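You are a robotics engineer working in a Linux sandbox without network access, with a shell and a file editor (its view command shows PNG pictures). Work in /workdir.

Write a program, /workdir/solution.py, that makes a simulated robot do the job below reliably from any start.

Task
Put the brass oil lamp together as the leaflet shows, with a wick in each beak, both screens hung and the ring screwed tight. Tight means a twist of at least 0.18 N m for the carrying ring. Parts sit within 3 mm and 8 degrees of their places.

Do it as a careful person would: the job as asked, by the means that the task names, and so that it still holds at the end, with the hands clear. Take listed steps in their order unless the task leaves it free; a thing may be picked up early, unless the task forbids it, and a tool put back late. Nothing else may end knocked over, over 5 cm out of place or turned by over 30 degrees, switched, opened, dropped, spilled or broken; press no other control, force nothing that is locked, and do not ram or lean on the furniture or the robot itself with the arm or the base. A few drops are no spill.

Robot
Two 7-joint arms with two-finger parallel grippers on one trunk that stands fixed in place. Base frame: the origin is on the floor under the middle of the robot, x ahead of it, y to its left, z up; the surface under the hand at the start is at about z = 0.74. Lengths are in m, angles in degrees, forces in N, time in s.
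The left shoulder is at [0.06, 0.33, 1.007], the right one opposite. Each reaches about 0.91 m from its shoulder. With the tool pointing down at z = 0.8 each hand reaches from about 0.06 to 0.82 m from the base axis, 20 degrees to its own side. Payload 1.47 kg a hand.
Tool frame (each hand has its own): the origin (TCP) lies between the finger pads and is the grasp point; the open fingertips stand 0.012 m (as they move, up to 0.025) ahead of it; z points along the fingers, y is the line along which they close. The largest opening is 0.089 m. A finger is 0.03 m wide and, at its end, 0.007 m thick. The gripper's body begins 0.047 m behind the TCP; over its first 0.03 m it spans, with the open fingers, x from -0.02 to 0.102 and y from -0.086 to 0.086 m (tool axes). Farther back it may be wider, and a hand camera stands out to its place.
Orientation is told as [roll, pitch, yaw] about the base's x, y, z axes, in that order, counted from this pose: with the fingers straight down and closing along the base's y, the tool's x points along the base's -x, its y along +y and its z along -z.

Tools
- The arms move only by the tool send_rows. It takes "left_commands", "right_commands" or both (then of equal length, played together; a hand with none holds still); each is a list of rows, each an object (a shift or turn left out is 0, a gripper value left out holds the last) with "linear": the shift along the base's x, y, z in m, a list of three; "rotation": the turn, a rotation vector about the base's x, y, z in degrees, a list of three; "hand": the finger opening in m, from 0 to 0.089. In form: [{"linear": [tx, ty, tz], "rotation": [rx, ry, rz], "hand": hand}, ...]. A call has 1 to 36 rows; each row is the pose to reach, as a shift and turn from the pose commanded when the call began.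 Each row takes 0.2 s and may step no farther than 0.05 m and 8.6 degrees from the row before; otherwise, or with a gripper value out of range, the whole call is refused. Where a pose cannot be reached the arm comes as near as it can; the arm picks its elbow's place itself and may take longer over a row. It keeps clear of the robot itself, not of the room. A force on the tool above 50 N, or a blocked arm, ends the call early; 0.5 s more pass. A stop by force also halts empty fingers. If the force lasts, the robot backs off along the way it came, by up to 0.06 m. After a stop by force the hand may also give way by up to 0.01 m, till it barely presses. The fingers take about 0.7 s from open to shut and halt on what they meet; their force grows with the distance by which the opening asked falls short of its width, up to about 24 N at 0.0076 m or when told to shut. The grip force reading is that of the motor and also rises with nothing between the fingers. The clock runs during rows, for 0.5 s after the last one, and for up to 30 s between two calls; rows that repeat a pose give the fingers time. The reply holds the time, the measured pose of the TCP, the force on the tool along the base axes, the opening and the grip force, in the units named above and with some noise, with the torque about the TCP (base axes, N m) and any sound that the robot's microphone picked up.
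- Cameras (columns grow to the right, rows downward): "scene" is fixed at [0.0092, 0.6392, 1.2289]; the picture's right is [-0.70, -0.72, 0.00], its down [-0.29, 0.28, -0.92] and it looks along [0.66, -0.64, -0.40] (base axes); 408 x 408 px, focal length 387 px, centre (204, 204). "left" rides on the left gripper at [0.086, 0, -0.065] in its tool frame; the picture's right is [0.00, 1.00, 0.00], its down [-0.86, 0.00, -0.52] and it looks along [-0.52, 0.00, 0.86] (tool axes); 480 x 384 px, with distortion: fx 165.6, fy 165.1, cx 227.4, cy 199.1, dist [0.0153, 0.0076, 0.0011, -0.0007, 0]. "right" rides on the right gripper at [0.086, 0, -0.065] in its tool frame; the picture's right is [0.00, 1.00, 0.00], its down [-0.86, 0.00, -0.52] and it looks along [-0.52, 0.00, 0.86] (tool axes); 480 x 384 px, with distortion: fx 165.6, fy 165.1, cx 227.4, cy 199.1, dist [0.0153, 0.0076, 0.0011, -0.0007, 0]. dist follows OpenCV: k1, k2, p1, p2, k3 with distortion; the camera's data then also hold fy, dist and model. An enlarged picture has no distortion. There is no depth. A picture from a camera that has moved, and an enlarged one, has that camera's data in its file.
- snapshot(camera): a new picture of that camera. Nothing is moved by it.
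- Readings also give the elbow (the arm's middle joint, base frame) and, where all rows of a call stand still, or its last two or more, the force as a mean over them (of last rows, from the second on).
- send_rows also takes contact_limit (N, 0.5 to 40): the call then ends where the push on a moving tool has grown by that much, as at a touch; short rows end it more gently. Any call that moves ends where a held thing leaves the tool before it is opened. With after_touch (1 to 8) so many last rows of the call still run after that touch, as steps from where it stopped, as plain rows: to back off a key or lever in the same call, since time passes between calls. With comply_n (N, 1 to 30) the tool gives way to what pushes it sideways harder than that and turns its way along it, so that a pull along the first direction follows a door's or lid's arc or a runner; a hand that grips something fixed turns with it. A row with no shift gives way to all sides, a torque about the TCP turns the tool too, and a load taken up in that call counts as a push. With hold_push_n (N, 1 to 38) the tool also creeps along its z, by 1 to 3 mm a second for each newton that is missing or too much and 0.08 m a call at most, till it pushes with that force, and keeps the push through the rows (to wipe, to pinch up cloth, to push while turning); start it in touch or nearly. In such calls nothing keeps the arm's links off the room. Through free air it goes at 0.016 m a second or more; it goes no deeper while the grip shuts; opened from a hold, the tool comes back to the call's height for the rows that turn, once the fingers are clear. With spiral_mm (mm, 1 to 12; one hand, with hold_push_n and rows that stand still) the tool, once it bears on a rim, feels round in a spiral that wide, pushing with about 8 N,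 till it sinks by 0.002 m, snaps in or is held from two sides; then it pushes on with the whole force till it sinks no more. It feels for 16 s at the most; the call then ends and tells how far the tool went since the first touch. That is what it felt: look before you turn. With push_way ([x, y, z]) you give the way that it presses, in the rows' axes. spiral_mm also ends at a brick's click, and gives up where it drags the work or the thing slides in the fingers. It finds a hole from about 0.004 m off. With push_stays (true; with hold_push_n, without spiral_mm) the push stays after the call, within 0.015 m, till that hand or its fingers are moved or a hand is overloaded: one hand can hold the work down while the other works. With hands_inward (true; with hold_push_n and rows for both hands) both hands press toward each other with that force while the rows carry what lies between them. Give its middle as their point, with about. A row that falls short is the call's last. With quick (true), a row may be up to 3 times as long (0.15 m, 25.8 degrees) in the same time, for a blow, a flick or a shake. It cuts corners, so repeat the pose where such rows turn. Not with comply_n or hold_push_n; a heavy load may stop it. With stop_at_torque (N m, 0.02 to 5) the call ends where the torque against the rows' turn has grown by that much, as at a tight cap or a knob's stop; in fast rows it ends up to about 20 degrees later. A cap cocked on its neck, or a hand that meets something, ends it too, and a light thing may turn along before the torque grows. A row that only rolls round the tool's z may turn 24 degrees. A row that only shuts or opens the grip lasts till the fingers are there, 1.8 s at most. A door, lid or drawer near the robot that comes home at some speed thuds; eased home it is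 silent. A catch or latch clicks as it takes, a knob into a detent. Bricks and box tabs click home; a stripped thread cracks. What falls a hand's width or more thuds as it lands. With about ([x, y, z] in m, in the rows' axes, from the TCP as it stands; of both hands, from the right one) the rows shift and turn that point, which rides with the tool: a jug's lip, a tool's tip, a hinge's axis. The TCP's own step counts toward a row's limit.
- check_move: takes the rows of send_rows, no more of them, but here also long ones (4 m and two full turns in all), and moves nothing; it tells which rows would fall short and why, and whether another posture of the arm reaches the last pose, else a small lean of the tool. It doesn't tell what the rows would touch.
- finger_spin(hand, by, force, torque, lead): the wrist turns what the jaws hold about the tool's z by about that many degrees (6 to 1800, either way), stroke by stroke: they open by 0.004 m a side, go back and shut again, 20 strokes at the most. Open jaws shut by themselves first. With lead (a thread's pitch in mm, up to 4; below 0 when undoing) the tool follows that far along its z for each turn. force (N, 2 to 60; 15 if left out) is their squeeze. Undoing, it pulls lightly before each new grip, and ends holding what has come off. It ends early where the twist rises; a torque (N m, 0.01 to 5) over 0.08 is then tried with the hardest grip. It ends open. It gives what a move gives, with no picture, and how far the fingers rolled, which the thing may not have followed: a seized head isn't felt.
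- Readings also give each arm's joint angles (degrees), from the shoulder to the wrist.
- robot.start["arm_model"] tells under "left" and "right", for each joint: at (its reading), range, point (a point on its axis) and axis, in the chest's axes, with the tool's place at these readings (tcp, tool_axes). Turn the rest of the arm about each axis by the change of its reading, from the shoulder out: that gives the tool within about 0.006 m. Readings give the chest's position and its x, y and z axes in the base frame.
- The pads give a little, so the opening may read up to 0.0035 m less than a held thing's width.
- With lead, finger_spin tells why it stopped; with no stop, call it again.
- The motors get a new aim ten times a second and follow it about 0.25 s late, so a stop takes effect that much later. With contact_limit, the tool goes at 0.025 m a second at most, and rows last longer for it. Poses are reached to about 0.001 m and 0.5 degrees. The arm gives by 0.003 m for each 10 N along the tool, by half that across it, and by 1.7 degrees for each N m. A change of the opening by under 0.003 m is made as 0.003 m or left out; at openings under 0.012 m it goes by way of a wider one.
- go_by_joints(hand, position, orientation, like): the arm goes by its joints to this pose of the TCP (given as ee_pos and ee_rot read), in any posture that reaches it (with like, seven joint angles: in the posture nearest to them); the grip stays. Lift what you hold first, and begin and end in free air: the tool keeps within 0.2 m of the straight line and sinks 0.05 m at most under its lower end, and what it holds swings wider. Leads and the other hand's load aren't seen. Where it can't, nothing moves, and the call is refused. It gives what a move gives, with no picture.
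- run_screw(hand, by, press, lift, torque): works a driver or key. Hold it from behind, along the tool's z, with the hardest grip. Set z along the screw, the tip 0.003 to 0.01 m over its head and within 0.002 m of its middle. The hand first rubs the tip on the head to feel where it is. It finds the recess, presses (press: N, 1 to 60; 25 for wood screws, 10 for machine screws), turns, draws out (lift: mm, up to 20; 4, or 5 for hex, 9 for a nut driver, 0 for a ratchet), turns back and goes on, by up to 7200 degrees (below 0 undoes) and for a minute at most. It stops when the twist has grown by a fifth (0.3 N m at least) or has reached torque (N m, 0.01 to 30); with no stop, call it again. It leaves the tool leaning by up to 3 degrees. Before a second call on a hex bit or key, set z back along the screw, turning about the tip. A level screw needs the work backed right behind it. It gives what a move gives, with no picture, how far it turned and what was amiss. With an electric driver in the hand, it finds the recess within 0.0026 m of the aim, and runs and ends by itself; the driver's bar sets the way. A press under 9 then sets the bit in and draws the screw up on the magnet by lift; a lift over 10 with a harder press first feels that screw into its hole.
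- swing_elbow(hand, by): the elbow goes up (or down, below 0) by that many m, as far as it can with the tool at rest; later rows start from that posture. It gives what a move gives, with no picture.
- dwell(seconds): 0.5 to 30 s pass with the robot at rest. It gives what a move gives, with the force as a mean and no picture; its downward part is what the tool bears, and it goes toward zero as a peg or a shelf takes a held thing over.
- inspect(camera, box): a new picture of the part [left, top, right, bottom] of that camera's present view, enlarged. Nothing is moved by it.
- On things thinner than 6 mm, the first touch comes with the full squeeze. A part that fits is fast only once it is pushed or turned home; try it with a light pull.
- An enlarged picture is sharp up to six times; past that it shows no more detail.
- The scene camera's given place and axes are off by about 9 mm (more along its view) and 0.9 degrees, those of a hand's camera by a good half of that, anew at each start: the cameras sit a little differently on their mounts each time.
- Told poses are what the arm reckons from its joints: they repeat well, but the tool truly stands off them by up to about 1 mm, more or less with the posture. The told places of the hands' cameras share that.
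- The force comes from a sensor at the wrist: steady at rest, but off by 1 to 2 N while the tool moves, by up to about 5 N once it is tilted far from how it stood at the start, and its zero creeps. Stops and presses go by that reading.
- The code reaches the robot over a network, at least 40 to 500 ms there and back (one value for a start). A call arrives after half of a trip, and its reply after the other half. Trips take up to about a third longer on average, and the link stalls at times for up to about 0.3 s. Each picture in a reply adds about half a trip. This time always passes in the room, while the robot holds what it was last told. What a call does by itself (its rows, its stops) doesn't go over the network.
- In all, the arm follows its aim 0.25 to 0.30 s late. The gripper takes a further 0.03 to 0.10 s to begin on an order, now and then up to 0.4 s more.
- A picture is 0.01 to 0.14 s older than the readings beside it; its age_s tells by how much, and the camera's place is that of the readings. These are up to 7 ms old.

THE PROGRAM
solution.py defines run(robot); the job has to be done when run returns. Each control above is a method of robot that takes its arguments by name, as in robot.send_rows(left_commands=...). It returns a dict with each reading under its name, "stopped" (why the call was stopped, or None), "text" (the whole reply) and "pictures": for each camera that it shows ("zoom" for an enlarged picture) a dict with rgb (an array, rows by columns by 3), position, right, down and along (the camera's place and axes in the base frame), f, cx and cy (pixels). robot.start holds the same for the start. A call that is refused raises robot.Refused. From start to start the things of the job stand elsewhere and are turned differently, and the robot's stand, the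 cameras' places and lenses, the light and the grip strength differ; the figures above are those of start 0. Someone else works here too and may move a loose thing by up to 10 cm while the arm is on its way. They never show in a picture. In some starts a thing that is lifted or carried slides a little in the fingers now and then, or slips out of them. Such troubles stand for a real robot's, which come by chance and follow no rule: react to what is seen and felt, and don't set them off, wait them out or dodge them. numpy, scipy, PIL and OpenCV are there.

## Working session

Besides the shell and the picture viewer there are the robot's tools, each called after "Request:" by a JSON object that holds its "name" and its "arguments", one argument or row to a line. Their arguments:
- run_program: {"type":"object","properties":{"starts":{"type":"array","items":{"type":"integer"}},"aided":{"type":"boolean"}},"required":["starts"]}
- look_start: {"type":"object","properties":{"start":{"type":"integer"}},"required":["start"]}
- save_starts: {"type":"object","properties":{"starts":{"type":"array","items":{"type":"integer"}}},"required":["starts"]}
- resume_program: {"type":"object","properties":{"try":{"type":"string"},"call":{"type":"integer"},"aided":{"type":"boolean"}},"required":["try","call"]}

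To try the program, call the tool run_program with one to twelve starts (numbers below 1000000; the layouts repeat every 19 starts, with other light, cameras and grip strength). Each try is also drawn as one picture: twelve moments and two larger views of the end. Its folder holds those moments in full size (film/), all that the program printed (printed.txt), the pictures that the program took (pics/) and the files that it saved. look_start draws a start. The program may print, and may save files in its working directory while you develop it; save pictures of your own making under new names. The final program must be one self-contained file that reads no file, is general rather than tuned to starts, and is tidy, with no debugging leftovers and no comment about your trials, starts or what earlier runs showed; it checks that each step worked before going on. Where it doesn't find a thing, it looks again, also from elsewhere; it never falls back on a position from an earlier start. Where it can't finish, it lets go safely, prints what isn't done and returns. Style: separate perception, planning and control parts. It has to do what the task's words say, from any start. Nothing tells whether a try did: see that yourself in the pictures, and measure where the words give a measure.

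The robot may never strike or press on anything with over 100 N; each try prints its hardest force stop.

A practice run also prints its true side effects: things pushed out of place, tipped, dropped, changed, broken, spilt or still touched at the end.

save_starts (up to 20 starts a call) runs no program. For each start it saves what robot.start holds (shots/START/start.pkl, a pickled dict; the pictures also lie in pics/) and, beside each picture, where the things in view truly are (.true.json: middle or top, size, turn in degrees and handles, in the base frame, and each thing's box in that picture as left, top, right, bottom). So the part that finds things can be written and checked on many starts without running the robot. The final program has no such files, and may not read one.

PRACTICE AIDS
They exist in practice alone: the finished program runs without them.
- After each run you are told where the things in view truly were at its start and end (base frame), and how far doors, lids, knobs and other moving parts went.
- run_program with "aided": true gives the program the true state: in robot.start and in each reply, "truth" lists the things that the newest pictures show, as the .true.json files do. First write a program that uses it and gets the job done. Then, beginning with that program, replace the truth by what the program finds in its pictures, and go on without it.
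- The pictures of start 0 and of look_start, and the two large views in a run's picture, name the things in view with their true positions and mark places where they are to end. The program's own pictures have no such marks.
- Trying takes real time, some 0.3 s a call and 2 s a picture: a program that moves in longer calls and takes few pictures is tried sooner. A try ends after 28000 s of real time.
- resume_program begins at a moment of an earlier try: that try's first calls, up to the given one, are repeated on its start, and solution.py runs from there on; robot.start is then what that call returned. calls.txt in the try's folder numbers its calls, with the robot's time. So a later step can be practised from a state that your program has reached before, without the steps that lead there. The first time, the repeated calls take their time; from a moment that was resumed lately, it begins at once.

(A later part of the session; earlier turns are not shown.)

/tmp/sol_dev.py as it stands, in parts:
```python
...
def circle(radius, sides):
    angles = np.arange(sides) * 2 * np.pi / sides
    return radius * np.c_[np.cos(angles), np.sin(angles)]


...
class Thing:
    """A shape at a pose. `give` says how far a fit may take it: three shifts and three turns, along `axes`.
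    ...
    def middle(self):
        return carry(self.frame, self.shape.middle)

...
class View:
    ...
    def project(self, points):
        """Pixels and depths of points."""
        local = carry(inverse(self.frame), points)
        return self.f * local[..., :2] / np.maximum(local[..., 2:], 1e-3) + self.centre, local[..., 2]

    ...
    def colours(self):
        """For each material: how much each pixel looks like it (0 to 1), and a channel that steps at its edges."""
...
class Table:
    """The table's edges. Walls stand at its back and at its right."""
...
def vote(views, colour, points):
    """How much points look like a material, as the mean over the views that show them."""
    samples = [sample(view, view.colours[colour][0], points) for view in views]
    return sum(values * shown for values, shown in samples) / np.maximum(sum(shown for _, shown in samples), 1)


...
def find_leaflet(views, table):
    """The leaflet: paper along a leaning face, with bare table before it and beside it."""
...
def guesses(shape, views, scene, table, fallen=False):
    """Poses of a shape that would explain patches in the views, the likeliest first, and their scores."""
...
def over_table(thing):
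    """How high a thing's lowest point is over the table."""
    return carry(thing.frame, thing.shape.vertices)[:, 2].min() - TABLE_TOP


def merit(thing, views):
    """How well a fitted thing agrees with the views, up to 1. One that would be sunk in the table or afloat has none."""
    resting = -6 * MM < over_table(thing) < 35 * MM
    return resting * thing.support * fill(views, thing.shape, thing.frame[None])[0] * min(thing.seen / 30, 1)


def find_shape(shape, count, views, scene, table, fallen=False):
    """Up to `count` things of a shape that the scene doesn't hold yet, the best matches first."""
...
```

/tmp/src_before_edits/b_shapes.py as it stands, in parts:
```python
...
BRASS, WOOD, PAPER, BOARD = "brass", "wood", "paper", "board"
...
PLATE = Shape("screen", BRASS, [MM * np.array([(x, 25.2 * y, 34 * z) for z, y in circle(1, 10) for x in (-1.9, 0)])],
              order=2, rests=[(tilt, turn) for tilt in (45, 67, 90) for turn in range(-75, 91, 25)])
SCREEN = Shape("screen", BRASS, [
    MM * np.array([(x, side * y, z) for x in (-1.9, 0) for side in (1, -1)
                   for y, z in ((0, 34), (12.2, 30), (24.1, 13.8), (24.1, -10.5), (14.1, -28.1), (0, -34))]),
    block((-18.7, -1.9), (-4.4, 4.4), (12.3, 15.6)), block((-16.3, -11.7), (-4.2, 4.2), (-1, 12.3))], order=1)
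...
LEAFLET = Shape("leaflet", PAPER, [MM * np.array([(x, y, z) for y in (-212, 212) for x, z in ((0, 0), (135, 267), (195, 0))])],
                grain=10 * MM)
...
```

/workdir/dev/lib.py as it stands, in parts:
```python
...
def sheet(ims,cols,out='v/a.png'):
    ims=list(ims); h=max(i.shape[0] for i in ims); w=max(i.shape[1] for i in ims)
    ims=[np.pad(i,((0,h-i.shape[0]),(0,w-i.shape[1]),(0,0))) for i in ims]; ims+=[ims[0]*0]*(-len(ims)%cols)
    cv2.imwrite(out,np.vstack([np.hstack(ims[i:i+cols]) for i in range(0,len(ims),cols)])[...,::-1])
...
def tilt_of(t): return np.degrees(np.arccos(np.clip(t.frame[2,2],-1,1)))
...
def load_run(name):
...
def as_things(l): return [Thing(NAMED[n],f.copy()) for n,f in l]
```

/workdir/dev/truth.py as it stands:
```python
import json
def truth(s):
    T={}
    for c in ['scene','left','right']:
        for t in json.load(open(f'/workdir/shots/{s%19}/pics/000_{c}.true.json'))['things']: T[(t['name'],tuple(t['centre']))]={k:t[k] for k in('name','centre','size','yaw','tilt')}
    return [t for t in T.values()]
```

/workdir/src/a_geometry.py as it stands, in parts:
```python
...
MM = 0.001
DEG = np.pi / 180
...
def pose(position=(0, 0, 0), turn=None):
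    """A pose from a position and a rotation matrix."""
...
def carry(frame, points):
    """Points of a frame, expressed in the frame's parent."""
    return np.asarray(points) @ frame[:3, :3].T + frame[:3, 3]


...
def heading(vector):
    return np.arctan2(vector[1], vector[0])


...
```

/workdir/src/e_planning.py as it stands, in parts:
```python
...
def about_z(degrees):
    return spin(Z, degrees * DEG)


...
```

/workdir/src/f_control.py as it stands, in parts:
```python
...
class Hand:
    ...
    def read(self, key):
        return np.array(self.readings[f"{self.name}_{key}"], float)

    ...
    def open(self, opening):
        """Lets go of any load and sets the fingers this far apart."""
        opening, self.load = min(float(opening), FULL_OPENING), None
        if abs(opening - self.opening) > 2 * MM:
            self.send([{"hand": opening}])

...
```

View /workdir/v/a.png

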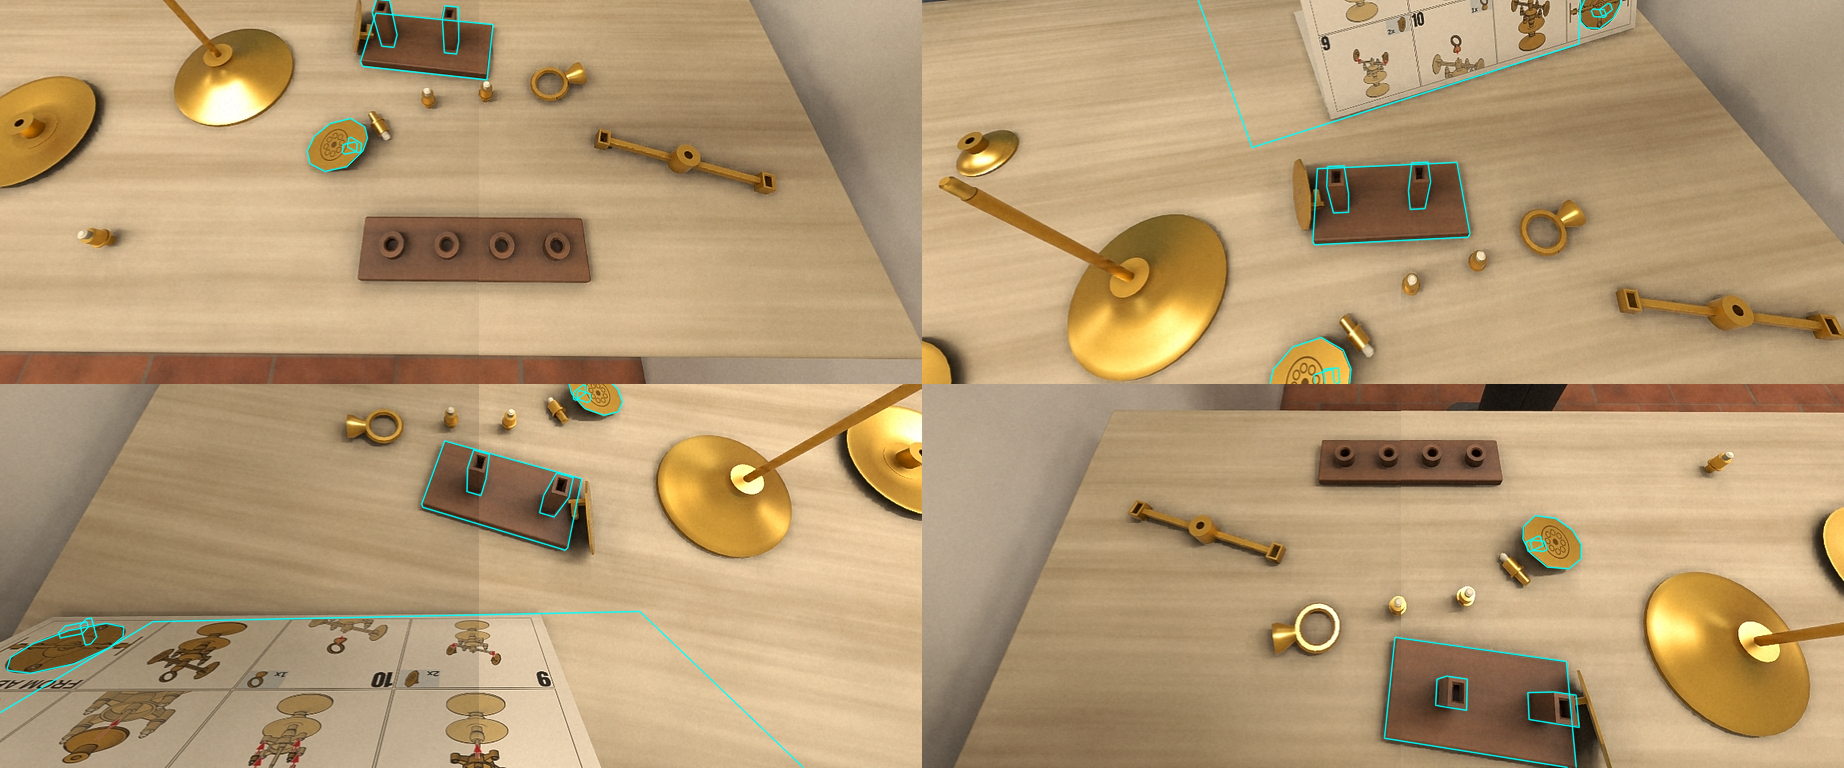

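```bash
cd /workdir; export OMP_NUM_THREADS=1 OPENBLAS_NUM_THREADS=1; cat > /tmp/a.py <<'EOF'
exec(open('/workdir/dev/lib.py').read())
d,view,cams=load_run('030_start42')
ns=sorted(d['views']); table=Table(**d['table'])
th=as_things(d['views'][ns[11]]['things'])
W=[view(n,True) for n in ns[:2]]; V=[view(n,True) for n in ns[2:10]]
sc=[t for t in th if not (t.shape is SCREEN and t.middle[0]>.8)]
fr,s=guesses(PLATE,V,sc,table)
for f,x in list(zip(fr,s))[:400:10]: print(np.round(carry(f,PLATE.middle)*1000),round(x,2),end=' | ')
print()
for t in find_shape(SCREEN,3,V,sc,table): print(t.middle,tilt_of(t),t.support,t.seen,merit(t,V),over_table(t))
v=V[5]
rgb=v.rgb.astype(float)/v.camera.table_colour; r,g,b=rgb.transpose(2,0,1); y=(g-b)/(g+.12)
for vv in (W[1],V[5],V[6]):
    pass
print([ (v.hand,v.camera.table_colour) for v in W])
ims=[]
for vv in (W[1],V[5],V[6]):
    ims+= [cv2.resize(x,(640,300))[::-1,::-1] for x in (vv.rgb,np.dstack([vv.colours[PAPER][0]*255,vv.colours[BOARD][0]*255,vv.colours[BRASS][0]*255]).astype(np.uint8))]
sheet(ims,2)
EOF
python3 /tmp/a.py
```

```text
[ 825. -551.  780.] 0.87 | [ 833. -558.  778.] 0.74 | [ 836. -573.  766.] 0.67 | [ 834. -564.  776.] 0.63 | [ 834. -565.  776.] 0.59 | [ 830. -557.  776.] 0.51 | [ 837. -559.  775.] 0.47 | [ 834. -572.  768.] 0.44 | [ 833. -564.  776.] 0.43 | [ 651. -171.  763.] 0.41 | [ 836. -569.  769.] 0.39 | [ 651. -172.  763.] 0.38 | [ 838. -578.  759.] 0.37 | [ 651. -170.  763.] 0.36 | [ 834. -561.  776.] 0.35 | [ 846. -568.  757.] 0.35 | [ 834. -559.  768.] 0.34 | [ 847. -569.  757.] 0.33 | [ 844. -565.  765.] 0.33 | [ 854. -576.  751.] 0.32 | [ 835. -573.  766.] 0.32 | [ 649. -174.  766.] 0.31 | [ 649. -178.  757.] 0.31 | [ 844. -567.  761.] 0.31 | [ 832. -558.  778.] 0.3 | [ 832. -566.  775.] 0.29 | [ 856. -578.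  751.] 0.29 | [ 846. -572.  759.] 0.29 | [ 650. -168.  766.] 0.28 | [ 833. -565.  776.] 0.28 | [ 847. -568.  764.] 0.27 | [ 834. -568.  769.] 0.27 | [ 842. -561.  763.] 0.27 | [ 832. -552.  773.] 0.27 | [ 837. -562.  768.] 0.27 | [ 651. -169.  766.] 0.27 | [ 650. -167.  766.] 0.26 | [ 840. -563.  767.] 0.26 | [ 654. -174.  759.] 0.26 | [ 841. -563.  763.] 0.26 | 
[ 0.83 -0.56  0.78] 102.94592886781884 0.8491623013518578 86 0.6736421743972987 0.016855737064504606
[ 0.83 -0.57  0.77] 112.7733961785675 0.606628114526922 44 0.4378830093316657 0.0006698384722386708
[ 0.65 -0.18  0.76] 89.6909151922301 0.8452371539491595 330 0.6887891006707659 -0.0003910017612520633
[('left', array([180.23, 151.  , 115.41])), ('right', array([175.9 , 150.  , 112.93]))]
```

View /workdir/v/a.png

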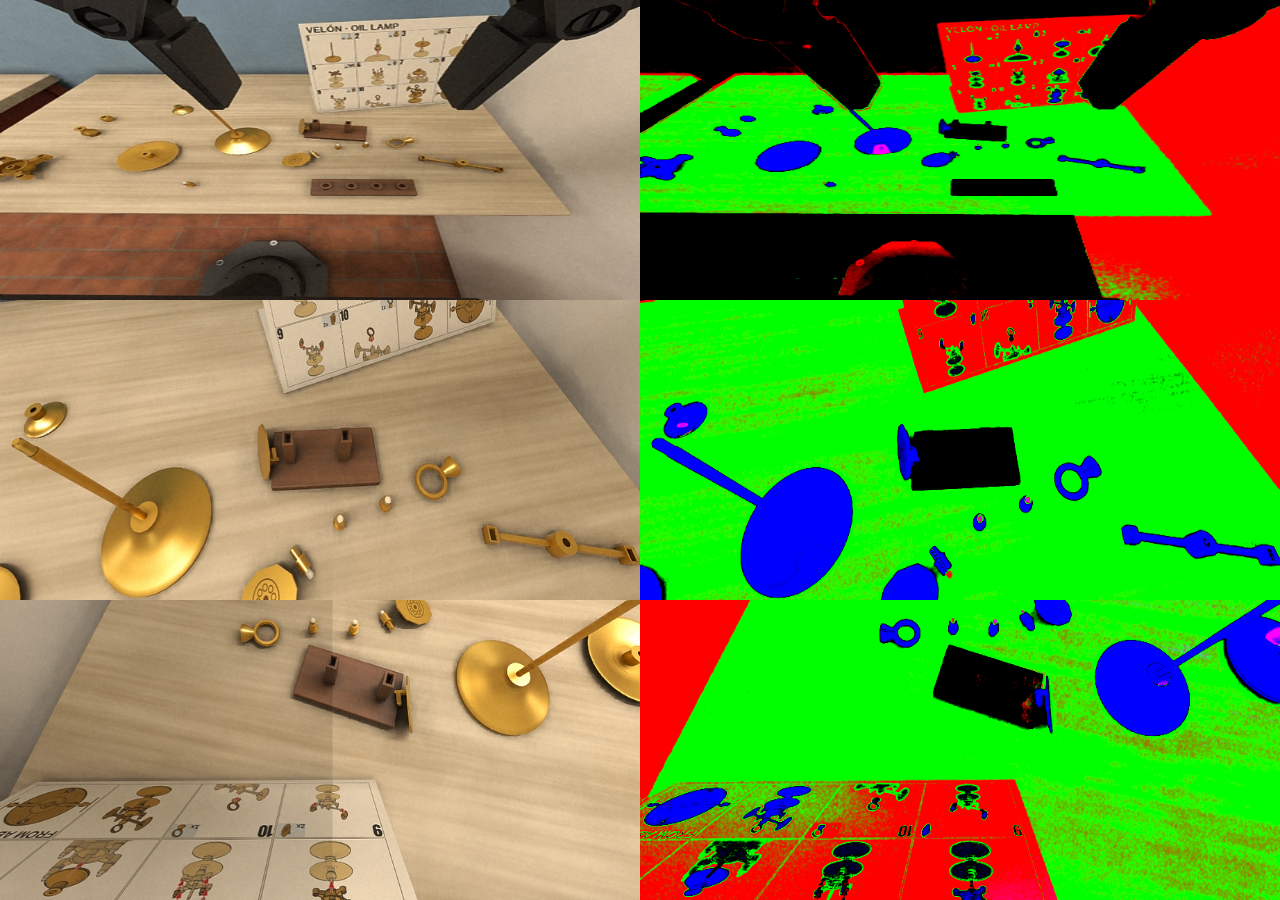

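```bash
cd /workdir; export OMP_NUM_THREADS=1 OPENBLAS_NUM_THREADS=1; cat > dev/tleaf.py <<'EOF'
exec(open('/workdir/dev/lib.py').read())
runs=sorted((int(r.split('start')[1])%19,r) for r in os.listdir('runs') if 'start' in r and int(r[:3])>=18 and int(r[:3]) not in (28,29) and os.path.exists(f'runs/{r}/log.pkl'))
for s,r in runs:
    try:
        d,view,cams=load_run(r); ns=sorted(d['views'])
        if len(ns)<12 or ns[0]>8: continue
    except Exception as e: continue
    table=Table(**d['table']); V=[view(n,True) for n in ns[:10]]
    L=find_leaflet(V,table).frame; L0=find_leaflet(V[:2],table).frame
    print(s,r,np.round(L[:2,3]*1000),round(heading(L[:2,0])/DEG,1),'wide',np.round((L0-L)[:2,3]*1000),round((heading(L0[:2,0])-heading(L[:2,0]))/DEG,1),'table',round(table.front,2),round(table.right,2),'rel',np.round((L[:2,3]-(table.front,table.right))*1000))
EOF
time python3 dev/tleaf.py; grep -n "LEAFLET" src/b_shapes.py
```

```text
0 018_start0 [ 864. -292.] -0.7 wide [  -1. -176.] -2.5 table 0.39 -0.69 rel [474. 400.]
0 025_start0 [ 864. -292.] -0.8 wide [  -2. -176.] -1.4 table 0.39 -0.69 rel [474. 400.]
1 018_start1 [ 731. -302.] 0.1 wide [-0.  1.] -0.7 table 0.29 -0.75 rel [441. 446.]
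1 026_start1 [ 731. -302.] 0.1 wide [-0.  1.] -0.5 table 0.29 -0.75 rel [445. 446.]
1 027_start20 [ 732. -300.] -0.8 wide [ 2. -0.] -0.1 table 0.29 -0.76 rel [442. 464.]
2 018_start2 [ 758. -419.] 6.4 wide [ 4. -4.] -0.2 table 0.35 -0.64 rel [412. 225.]
3 018_start3 [ 792. -349.] -3.1 wide [-43.   0.] -12.1 table 0.35 -0.74 rel [442. 395.]
4 021_start4 [ 781. -409.] 10.1 wide [-17. 114.] 0.3 table 0.33 -0.66 rel [447. 251.]
4 026_start4 [ 780. -405.] 10.2 wide [-17. 114.] -0.8 table 0.34 -0.66 rel [442. 255.]
4 027_start23 [ 754. -419.] 1.5 wide [-2.  4.] -0.3 table 0.34 -0.65 rel [412. 229.]
4 030_start23 [ 752. -415.] 1.0 wide [-1. -0.] 0.3 table 0.34 -0.65 rel [410. 233.]
4 030_start42 [ 765. -326.] 11.6 wide [-31. -80.] -17.5 table 0.34 -0.67 rel [423. 346.]
5 021_start5 [ 633. -194.] 0.1 wide [0. 4.] -0.4 table 0.19 -0.56 rel [439. 366.]
6 022_start6 [ 775. -395.] -2.5 wide [-6.  0.] -3.3 table 0.29 -0.76 rel [481. 365.]
6 026_start6 [ 775. -395.] -2.3 wide [ -1. -78.] -0.2 table 0.29 -0.76 rel [481. 365.]
6 027_start25 [ 775. -394.] -2.7 wide [ 1. -4.] -0.4 table 0.3 -0.77 rel [477. 374.]
6 030_start25 [ 776. -398.] -1.7 wide [ 1. -0.] -1.2 table 0.3 -0.77 rel [478. 370.]
7 021_start7 [ 778. -289.] 7.2 wide [3. 0.] -0.2 table 0.34 -0.62 rel [436. 327.]
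8 022_start8 [ 842. -402.] -10.0 wide [ 3. -1.] -0.7 table 0.39 -0.7 rel [452. 302.]
9 021_start9 [ 727. -399.] -6.1 wide [-0. -4.] 1.0 table 0.29 -0.75 rel [433. 353.]
9 026_start9 [ 727. -399.] -6.1 wide [ 1. -4.] 1.0 table 0.29 -0.75 rel [433. 353.]
9 027_start28 [ 725. -402.] -5.5 wide [ 2. -0.] -1.3 table 0.29 -0.77 rel [435. 366.]
10 022_start10 [ 700. -363.] 0.6 wide [ 1. -0.] -0.3 table 0.25 -0.66 rel [454. 293.]
11 023_start11 [ 786. -327.] -14.4 wide [-19. -84.] 1.5 table 0.34 -0.71 rel [448. 385.]
12 023_start12 [ 703. -446.] 6.5 wide [ 2. -4.] -0.2 table 0.25 -0.7 rel [457. 250.]
12 027_start31 [ 704. -448.] 6.8 wide [ 2. -4.] 0.0 table 0.25 -0.71 rel [458. 264.]
13 023_start13 [ 808. -351.] -3.5 wide [ 3. -4.] 0.6 table 0.33 -0.65 rel [474. 301.]
14 023_start14 [ 860. -242.] 1.0 wide [-2.  0.] -0.3 table 0.38 -0.66 rel [478. 414.]
15 024_start15 [ 670. -348.] 1.1 wide [-1.  1.] -0.4 table 0.25 -0.7 rel [424. 352.]
16 024_start16 [ 828. -329.] 0.7 wide [ -3. 107.] 1.6 table 0.34 -0.7 rel [486. 371.]
17 025_start17 [ 825. -433.] 0.4 wide [ 2. -0.] -0.7 table 0.34 -0.75 rel [483. 319.]
18 022_start18 [ 772. -448.] 0.6 wide [ 3. -5.] 0.3 table 0.35 -0.74 rel [422. 288.]
18 027_start37 [ 774. -450.] 1.0 wide [ 2. -0.] -0.3 table 0.35 -0.75 rel [424. 298.]
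18 030_start56 [ 776. -450.] 1.3 wide [ 2. -4.] 1.1 table 0.35 -0.76 rel [430. 306.]
122:LEAFLET = Shape("leaflet", PAPER, [MM * np.array([(x, y, z) for y in (-212, 212) for x, z in ((0, 0), (135, 267), (195, 0))])],
real	0m32.676s
user	0m31.057s
sys	0m1.842s
```

```bash
cd /workdir; export OMP_NUM_THREADS=1 OPENBLAS_NUM_THREADS=1; cat > /tmp/a.py <<'EOF'
exec(open('/workdir/dev/lib.py').read())
along = np.linspace(-0.2, 0.2, 15)
face = np.array([(0.5 * z, y, z) for y in along for z in (0.006, 0.015, 0.05)] + [(0.5 * z, y, z) for y in (-0.205, 0.205) for z in np.linspace(0.01, 0.12, 8)])
bare = np.array([(x, y, 0) for y in along for x in (-0.005, -0.014)] + [(x, y, 0) for y in (-0.22, 0.22) for x in np.linspace(-0.01, 0.03, 6)])
ims=[]
for r in ('030_start42','030_start23','026_start4'):
    d,view,cams=load_run(r); ns=sorted(d['views']); table=Table(**d['table']); V=[view(n,True) for n in ns[:10]]
    for x,y,a in ((781,-409,10.1),(754,-419,1.5),(765,-326,11.6)):
        T=(pose((x*MM,y*MM,.74))@about_z(a))[None]
        print(r,x,y,a,[round(float(vote(V,c,p@np.swapaxes(T[:,:3,:3],1,2)+T[:,None,:3,3]).mean()),2) for c,p in ((PAPER,face),(BOARD,bare))])
    L=Thing(LEAFLET,pose((.781,-.409,.74))@about_z(10.1))
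    for v in (V[7],V[8]):
        im=v.rgb.copy()
        for P,c in ((face,(255,0,0)),(bare,(0,255,0))):
            for p in v.project(carry(L.frame,P))[0]: cv2.circle(im,tuple(int(x) for x in np.clip(p,-1e4,1e4)),2,c,-1)
        ims.append(cv2.resize(im,None,fx=.7,fy=.7,interpolation=cv2.INTER_AREA)[::-1,::-1])
sheet(ims,2)
EOF
python3 /tmp/a.py
```

```text
030_start42 781 -409 10.1 [0.59, 0.87]
030_start42 754 -419 1.5 [0.38, 0.95]
030_start42 765 -326 11.6 [0.51, 0.92]
030_start23 781 -409 10.1 [0.6, 0.88]
030_start23 754 -419 1.5 [0.48, 0.94]
030_start23 765 -326 11.6 [0.5, 0.87]
026_start4 781 -409 10.1 [0.59, 0.84]
026_start4 754 -419 1.5 [0.37, 0.87]
026_start4 765 -326 11.6 [0.49, 0.9]
```

View /workdir/v/a.png

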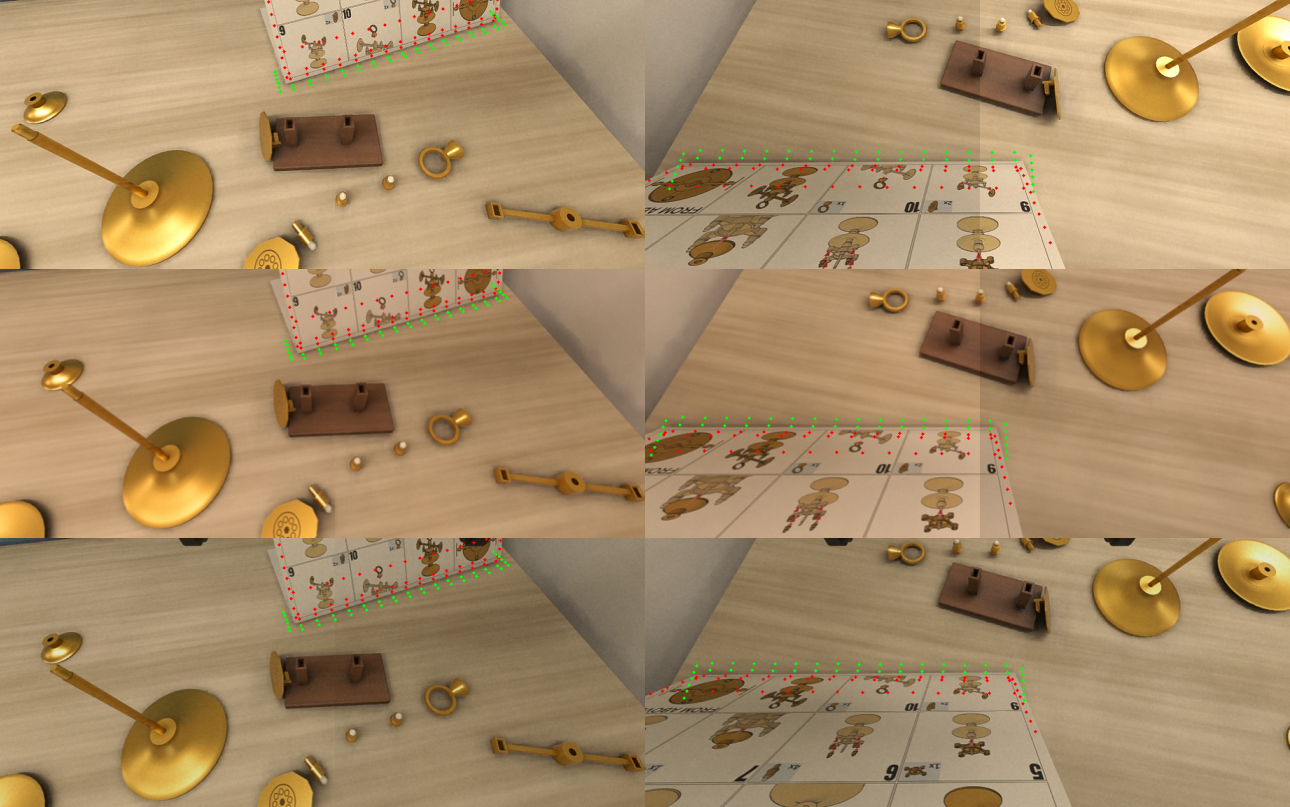

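```bash
cd /workdir; sed -n 380,457p runs/030_start56/log.txt | grep -v " zoom " | sed -E 's/ +/ /g' | cut -c1-250; echo ...; sed -n 588,600p runs/030_start56/log.txt | sed -E 's/ +/ /g' | cut -c1-300;  sed -n 631,646p runs/030_start56/log.txt | sed -E 's/ +/ /g' | cut -c1-300
```

```text
 279 t483 r rows n=1 P[ 310.4 -380.1 1109.7] F[0. 0.3 0. ] T[-6. 1. -2.] g88.3 
 280 t489 l joints P[ 453.8 103.1 1062.1] F[-0.2 -0.3 -0.9] T[ 2. -2. 1.] g88.8 
 283 t492 l joints dq [-3.5 0.3 4.3 -0.5 -1.4 0.6 0.8] P[ 580.6 50.1 1075.3] F[ 0.1 0. -0.6] T[-1. 1. -1.] g88.8 
 286 t496 l joints P[ 658.7 87.7 1050.3] F[-0.1 0.1 -0.7] T[-5. -3. 0.] g88.8 
 289 t498 l joints P[ 558.8 134.9 1060.5] F[-0.1 0.2 -0.5] T[-5. 0. -1.] g88.8 
 292 t501 l joints P[ 309.5 379.6 1110.4] F[ 0.3 0. -0.2] T[-4. 5. -1.] g88.8 
 293 t503 r joints P[ 390.6 -377.5 959. ] F[-0.2 -0.1 0.2] T[-2. -1. -4.] g88.3 
 294 t505 r joints dq [-6.2 3.3 3.6 -0.6 3.6 2. -3.2] P[ 452.8 -375.9 1062.4] F[-0.5 0.4 -0.3] T[-7. -8. -2.] g88.3 
 297 t510 r joints P[ 487.8 -370.2 865.7] F[0. 0.1 0. ] T[-2. 1. -2.] g88.3 
 298 t514 r joints P[ 579.2 -323.3 1074.7] F[-0.3 0.1 -0.1] T[ 0. -6. -2.] g88.3 
 301 t518 r joints P[ 700.5 -359.5 1050.6] F[-0.7 0.3 -0.4] T[ -4. -11. -1.] g88.3 
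 304 t520 r joints P[ 560.4 -406.8 1060.9] F[ 0. -0.2 0. ] T[ 2. 0. -2.] g88.3 
 307 t523 r joints P[ 309.9 -379.9 1109.9] F[ 0.2 -0.3 0.3] T[2. 4. 0.] g88.3 
LAMP#57 | foot [ 1.5 -1. ] | font -0.2 
SEATED screen arm True d[-0.1 0.3 0.1] r[-0.1 -0. -9.7] s0.99/112
STOCK missing []
MOUNT_NEXT screen
PICK <right grip [4] cost 0.2 at [ 604.9 -587.6 769.2] z[ 0.3 -0. -1. ]> 
 310 t526 r rows n=1 P[ 310.2 -380. 1109.9] F[-0.3 -0.1 0. ] T[ 0. -2. -2.] g63.6 
 311 t528 r joints P[ 605.6 -587.6 854.8] F[ 0. 0.5 -0.9] T[-10. -4. -2.] g63.6 
CONFIRM screen True d[-1.8 0.3 0. ] r[-0. -0. 1.7]
 313 t531 r rows n=12 contact_limit=4 P[ 602.6 -586.9 806.8] F[ 0.1 -0.1 -0.4] T[ 2. -1. 0.] g63.6 
CONFIRM screen True d[-0.4 0. 0. ] r[-0. -0. 0.3]
 315 t534 r rows n=12 contact_limit=4 P[ 603.2 -587.8 769.1] F[-0.6 -0.1 -0.1] T[-1. -9. 1.] g63.6 
 316 t536 r rows n=1 P[ 603.1 -587.4 768.9] F[-0.3 0.1 -0.3] T[ 1. -5. -1.] g48.0 
 317 t539 r rows n=9 P[ 602.1 -587.7 854.8] F[-0.1 0.1 -0.7] T[-2. -5. -1.] g48.0 
PUT_ON <right grip [] cost 0.2 at [ 491.9 -114.9 922.5] z[-0.5 0.6 -0.6]> 
 318 t545 r joints P[ 491.9 -114.4 987.6] F[ 0. -0.1 -0.5] T[-2. 4. -2.] g48.0 
SLID screen d[-1.6 0.6 -0.4] r[ 0.4 -1.9 0.1] sup 0.60/120
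LOCATE#60 screen d[-1.8 0.7 -0.2] r[ 0.4 -1.9 0.1] s0.73/119 | foot [-0.5 1. ] | font 0.2 | arm -0.1 
 321 t548 r rows n=8 P[ 489.8 -114.5 954.4] F[ 0. -0.1 -0.3] T[-4. 1. 0.] g48.0 
LOCATE#61 screen d[0.4 0.1 0. ] r[ 0. 0. -0.] s0.65/93 | foot [-0. -0.] | font -0.0 | arm 0.0 
 324 t550 r rows n=3 P[ 490.6 -114.1 948.5] F[-0.2 0.2 -0.4] T[-7. 0. -1.] g48.0 
 325 t557 r rows n=31 contact_limit=4.5 P[ 490.3 -113.8 914.2] F[-0.4 0.2 -0.4] T[-5. -3. -2.] g48.0 
 326 t561 r rows n=15 P[ 490.2 -114.2 987.9] F[-0.5 0.1 -0.2] T[-6. -4. -4.] g48.0 
LOCATE#62 screen d[-0.5 0.1 -0.1] r[0. 0.1 0. ] s0.70/113 | foot [ 0.2 -0.1] | font 0.0 | arm -0.6 
 329 t564 r rows n=8 P[ 489.3 -114.2 954.2] F[-0.2 -0.1 -0.6] T[-1. 3. -2.] g48.0 
LOCATE#63 screen d[ 0.1 -0. -0.2] r[ 0. 0. -0.] s0.65/94 | foot [-0.1 -0.1] | font 0.0 | arm 0.1 
 332 t566 r rows n=3 P[ 489.4 -114.6 949.1] F[-0.2 0. -0.2] T[-7. 0. -3.] g48.0 
 333 t572 r rows n=31 contact_limit=4.5 P[ 489.8 -114.1 923.4] F[-0.4 0.1 1.4] T[-3. 3. -1.] g48.0 STOP stopped in row 26 (right hand): the force on the tool changed by as much as was asked; the commanded pose now lies on the row's line, as far along
 334 t573 r rows n=3 P[ 488.8 -115. 926.4] F[-0.3 0. -0.5] T[-3. 0. -4.] g48.0 
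 335 t574 r rows n=1 P[ 489.9 -114.2 926.8] F[-0.2 -0.5 0. ] T[ 1. 1. -5.] g64.0 
 >> heard: thud
 336 t576 r rows n=6 P[ 489.4 -114.8 987.7] F[0. 0.1 0.1] T[-6. 3. -1.] g64.0 
LAMP#64 | foot [0.2 0.2] | font 0.0 | arm 0.0 
SEATED screen False d[-0.1 0. 0. ] r[-0.1 -0.2 -0.9] s0.02/109
MISHAP in put_on the screen is not seen in its seat
MISHAP in mount_next the screen is not seen in its seat
...
PLAN_CLEARING 
NUDGE <left grip [] cost 4.2 at [ 447.1 -138. 855.1] z[ 0.2 0.4 -0.9]> 
 445 t794 r joints P[ 444.2 -229.4 1020.9] F[-0.4 0.3 0.2] T[-7. -2. -3.] g69.6 
 446 t797 r joints P[ 309.6 -379.7 1109.6] F[-0.6 0.2 0. ] T[-4. -7. -4.] g69.6 
 447 t798 r rows n=1 P[ 310. -379.9 1110.6] F[-0.2 -0.1 -0.2] T[ 1. -1. -3.] g88.3 
 448 t800 l rows n=1 P[ 310. 379.8 1110.1] F[ 0.1 -0.1 -0.4] T[-6. -1. 1.] g0.0 
 449 t804 l joints P[ 359. 71.1 1036.8] F[ 0.4 -0.4 -0.5] T[2. 8. 0.] g0.0 
 450 t805 l joints P[ 256.9 -105. 867.7] F[ 0.4 -0.3 -0.2] T[-2. 8. 1.] g0.0 
 451 t807 l joints P[ 387.1 -102.6 855.1] F[ 0.2 -0.6 -0.5] T[5. 1. 3.] g0.0 
 452 t808 l rows n=27 contact_limit=4 P[ 386.9 -102.2 847.2] F[0. 0.1 0.2] T[2. 1. 1.] g0.0 STOP stopped in row 4 (left hand): the force on the tool changed by as much as was asked; the commanded pose now lies on the row's line, as far along as the tool got
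 453 t810 l rows n=6 P[377.6 -97.6 931.9] F[-0.3 -0.3 -0.5] T[ 3. -5. -2.] g0.0 
TAKE_STOCK 
 454 t813 l joints P[ 393.6 41.5 1142.5] F[ 0.4 -0.1 -0.9] T[-4. 5. 1.] g0.0 
PLAN_CLEARING 
NUDGE <left grip [] cost 4.2 at [ 447.1 -138. 855.1] z[ 0.2 0.4 -0.9]> 
 483 t861 r joints P[ 310. -380. 1110.6] F[-0.3 -0.2 0.1] T[ 1. -3. -3.] g88.3 
 484 t864 l rows n=1 P[ 309.8 380. 1110.5] F[ 0.1 0. -0.8] T[-8. 1. 0.] g0.0 
 485 t867 l joints P[ 350.1 104.7 1247.2] F[-0.1 -0.3 -1.1] T[-6. -8. 2.] g0.0 
 486 t867 l joints dq [-52.7 -6.4 -3.7 17.6 4.4 17.6 56.6] P[ 350.1 104.7 1247.2] F[-0.1 -0.3 -1.1] T[-6. -8. 2.] g0.0 
 487 t869 l joints P[ 233.8 -37.7 1332.4] F[ 0.3 0. -0.9] T[-15. -1. -2.] g0.0 
 488 t869 l joints dq [-27.8 -3.3 -0.9 8.7 3. 8.8 27.9] P[ 233.8 -37.7 1332.4] F[ 0.3 0. -0.9] T[-15. -1. -2.] g0.0 
 489 t870 l joints P[ 144. -81.6 1377.6] F[ 0.4 -0.4 -1.1] T[-13. 0. -2.] g0.0 
 490 t870 l joints dq [-15.4 -1.6 0.4 3.9 2.5 4.9 13.5] P[ 144. -81.6 1377.6] F[ 0.4 -0.4 -1.1] T[-13. 0. -2.] g0.0 
 491 t871 l joints P[ 93.7 -94.2 1399.8] F[ 0.2 -0.2 -1.2] T[-19. -1. -1.] g0.0 
 492 t871 l joints dq [-9.1 -1.1 1. 2.3 2.5 2.2 6. ] P[ 93.7 -94.2 1399.8] F[ 0.2 -0.2 -1.2] T[-19. -1. -1.] g0.0 
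 493 t873 l rows n=4 P[ 63.7 -98.1 1414.9] F[ 0.2 -0.4 -0.6] T[-10. 0. 0.] g0.0 
 >> left hand out of reach, approached as far as the arm can: row 3 (row 3: the arm would meet the robot's body; short by 0.008 m and 2.0 degrees)
MISHAP in nudge the left hand did not get where it was sent
MISHAP in mount_next the left hand did not get where it was sent
```

```bash
cd /workdir; export OMP_NUM_THREADS=1 OPENBLAS_NUM_THREADS=1; cat dev/tr.py; python3 dev/tr.py 030_start56 "screen" 300 420 | cut -c1-220 | head -50
```

```text
# tr.py run pattern [from to]: changes of the truth of things whose name holds pattern, over the logged views
import pickle,sys,re
d=pickle.load(open(f'/workdir/runs/{sys.argv[1]}/log.pkl','rb')); lo,hi=map(int,sys.argv[3:5]) if len(sys.argv)>4 else (0,1e9); last=set()
for n,v in d['views'].items():
    if lo<=n<=hi and v['truth']:
        now=[f"{t['name'].split()[-1]}{[round(x*1000) for x in t['centre']]}y{t.get('yaw'):.0f}t{t.get('tilt')}".replace(' ','') for t in v['truth'] if re.search(sys.argv[2],t['name']) and 'centre' in t]
        new=[x for x in now if x not in last]; last|=set(now)
        if new: print(n,*new)
300 arm[426,-39,925]y-59t0 screen[605,-587,746]y-4t67 screen[580,-313,747]y138t70 rest[630,-324,772]y-88t0
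319 screen[479,-100,976]y-49t1
322 screen[477,-99,944]y-49t2
327 screen[477,-99,977]y-49t2
330 screen[477,-99,943]y-50t1
331 screen[477,-99,944]y-50t1
337 arm[426,-39,925]y-60t0 screen[434,-119,746]y-34t67
390 screen[581,-335,747]y139t70
```

```bash
cd /workdir; grep -n "PICK\|MISHAP" runs/030_start56/log.txt | head -16 | cut -c1-150 | tail -6; sed -n 340,378p runs/030_start56/log.txt | grep -v " zoom " | sed -E 's/ +/ /g' | cut -c1-200; python3 dev/tr.py 030_start56 "arm|font" 200 300 | cut -c1-220 | head; grep -n "contact_limit=4 .*STOP" runs/030_start56/log.txt | sed -E 's/ +/ /g' | cut -c1-150
```

```text
345:PICK <right grip [0] cost 0.1 at [ 516.1 -338.6  768.8] z[ 0.  0. -1.]> 
376:MISHAP in put_on the screen arm is not seen in its seat
377:MISHAP in mount_next the screen arm is not seen in its seat
415:PICK <right grip [4] cost 0.2 at [ 604.9 -587.6  769.2] z[ 0.3 -0.  -1. ]> 
456:MISHAP in put_on the screen is not seen in its seat
457:MISHAP in mount_next the screen is not seen in its seat
LAMP#47 | foot [-0.9 0.3] | font 0.1 
SEATED cover True d[ 0.3 -0.1 -0.2] r[-0.2 0.2 -0.1] s0.98/28
MOUNT_NEXT screen arm
PICK <right grip [0] cost 0.1 at [ 516.1 -338.6 768.8] z[ 0. 0. -1.]> 
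 255 t444 l joints P[ 309.5 379.9 1110. ] F[-0.5 0.2 -1. ] T[-11. -9. 2.] g36.4 
 256 t445 l rows n=1 P[ 309.9 380. 1110.4] F[-0.3 0.1 -0.6] T[-7. -6. 2.] g88.8 
 257 t446 r rows n=1 P[ 310.3 -380. 1110.1] F[-0.1 -0.2 -0.1] T[ 3. -1. -1.] g36.4 
 258 t450 r joints P[ 516.1 -338.5 853.8] F[-0.3 0.3 0. ] T[-4. -4. -1.] g36.4 
CONFIRM screen arm True d[-0.5 -0. -0. ] r[-0. -0. 0.1]
 260 t453 r rows n=11 contact_limit=4 P[ 515.4 -338.8 806.7] F[-0.1 -0.1 0.5] T[ 2. -1. -2.] g36.4 
CONFIRM screen arm True d[ 0.2 -0.2 0. ] r[-0. -0. -0.]
 262 t457 r rows n=12 contact_limit=4 P[ 516.3 -338.8 769.7] F[-0.4 0.4 0.4] T[-6. -6. 0.] g36.4 
 263 t458 r rows n=1 P[ 516.1 -339. 769.5] F[-0.5 0.3 0. ] T[ 0. -6. 1.] g20.9 
 264 t460 r rows n=9 P[ 515.8 -338.8 853.5] F[-0.3 0.1 -1. ] T[-1. -2. -2.] g20.9 
PUT_ON <right grip [] cost 0.0 at [424.9 -38.9 943.5] z[-0. -0. -1.]> 
 265 t464 r joints dq [-11.7 -0.2 11.7 0.1 0.2 -0.1 0.1] P[ 485.1 -128.2 1020.2] F[-0.2 0.2 -1.3] T[-3. -3. -1.] g20.9 
 266 t466 r joints dq [-19.7 -0.1 19.5 -0.1 0.5 0.1 -0.6] P[ 424.5 -38.6 1008.8] F[-0.5 -0.2 -1.2] T[ 4. -6. -2.] g20.9 
LOCATE#50 arm d[ 0.9 -1. 1.9] r[-0. 0. 0.] s0.29/163 | foot [ 2.7 -0.8] | font 0.2 
 269 t468 r rows n=4 P[426.7 -40.2 994.4] F[ 0. 0.2 -1.3] T[-5. 1. -1.] g20.9 
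LOCATE#51 arm d[-0. 0.3 0.1] r[ 0. -0. 0.] s0.28/143 | foot [-0.3 -0.1] | font -0.0 
 272 t470 r rows n=2 P[425.8 -39.1 989.5] F[-0.1 0.6 -1.1] T[-9. 0. -1.] g20.9 
 273 t477 r rows n=36 contact_limit=4.5 P[426.3 -39.2 945.9] F[-0.2 0.1 0.3] T[-3. -2. -1.] g20.9 STOP stopped in row 31 (right hand): the force on the tool changed by as much as was asked; the comman
 274 t478 r rows n=1 P[426.3 -39.2 945.9] F[-0.2 -0.1 0.2] T[ 1. -2. 0.] g37.2 
 275 t480 r rows n=6 P[ 426.3 -39.6 1008.7] F[-0.7 0. 0. ] T[-1. -9. -2.] g37.2 
LAMP#52 | foot [0.1 0.1] | font 0.0 | arm 0.8 
SEATED screen arm False d[-0.1 0.1 -0.1] r[0.9 0.5 0.1] s0.29/138
MISHAP in put_on the screen arm is not seen in its seat
MISHAP in mount_next the screen arm is not seen in its seat
TAKE_STOCK 
202 font[426,-39,873]y39t0 arm[515,-338,751]y81t0
231 font[426,-40,873]y40t0
267 arm[425,-39,988]y-58t0
270 arm[427,-41,974]y-58t0
276 arm[426,-39,925]y-59t0
597: 452 t808 l rows n=27 contact_limit=4 P[ 386.9 -102.2 847.2] F[0. 0.1 0.2] T[2. 1. 1.] g0.0 STOP stopped in row 4 (left hand): the force on the to
685: 527 t928 l rows n=26 contact_limit=4 P[ 386.5 -104. 845.8] F[-0.2 -0.3 0.4] T[11. -4. 0.] g0.0 STOP stopped in row 4 (left hand): the force on th
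726: 563 t989 l rows n=27 contact_limit=4 P[ 386.8 -103.2 846.1] F[ 0.2 -1.2 0. ] T[8. 0. 0.] g0.0 STOP stopped in row 4 (left hand): the force on the
814: 638 t1110 l rows n=27 contact_limit=4 P[ 387.4 -103.4 845.9] F[ 0.1 -0.2 1.3] T[ 7. -4. -1.] g0.0 STOP stopped in row 4 (left hand): the force on
855: 674 t1172 l rows n=26 contact_limit=4 P[ 386.3 -103.9 845.6] F[ 0.3 -0.8 0.7] T[ 7. -5. -3.] g0.0 STOP stopped in row 4 (left hand): the force on
896: 710 t1234 l rows n=26 contact_limit=4 P[ 387.1 -104.8 845. ] F[ 0.2 -0.4 1.1] T[ 9. -5. -2.] g0.0 STOP stopped in row 5 (left hand): the force on
937: 746 t1295 l rows n=26 contact_limit=4 P[ 387. -103.6 845.9] F[0. 0.2 1. ] T[ 4. -3. -1.] g0.0 STOP stopped in row 4 (left hand): the force on the
978: 782 t1357 l rows n=27 contact_limit=4 P[ 386.7 -104.6 845.4] F[ 0. -0.1 0.6] T[ 5. -5. -4.] g0.0 STOP stopped in row 5 (left hand): the force on 
```

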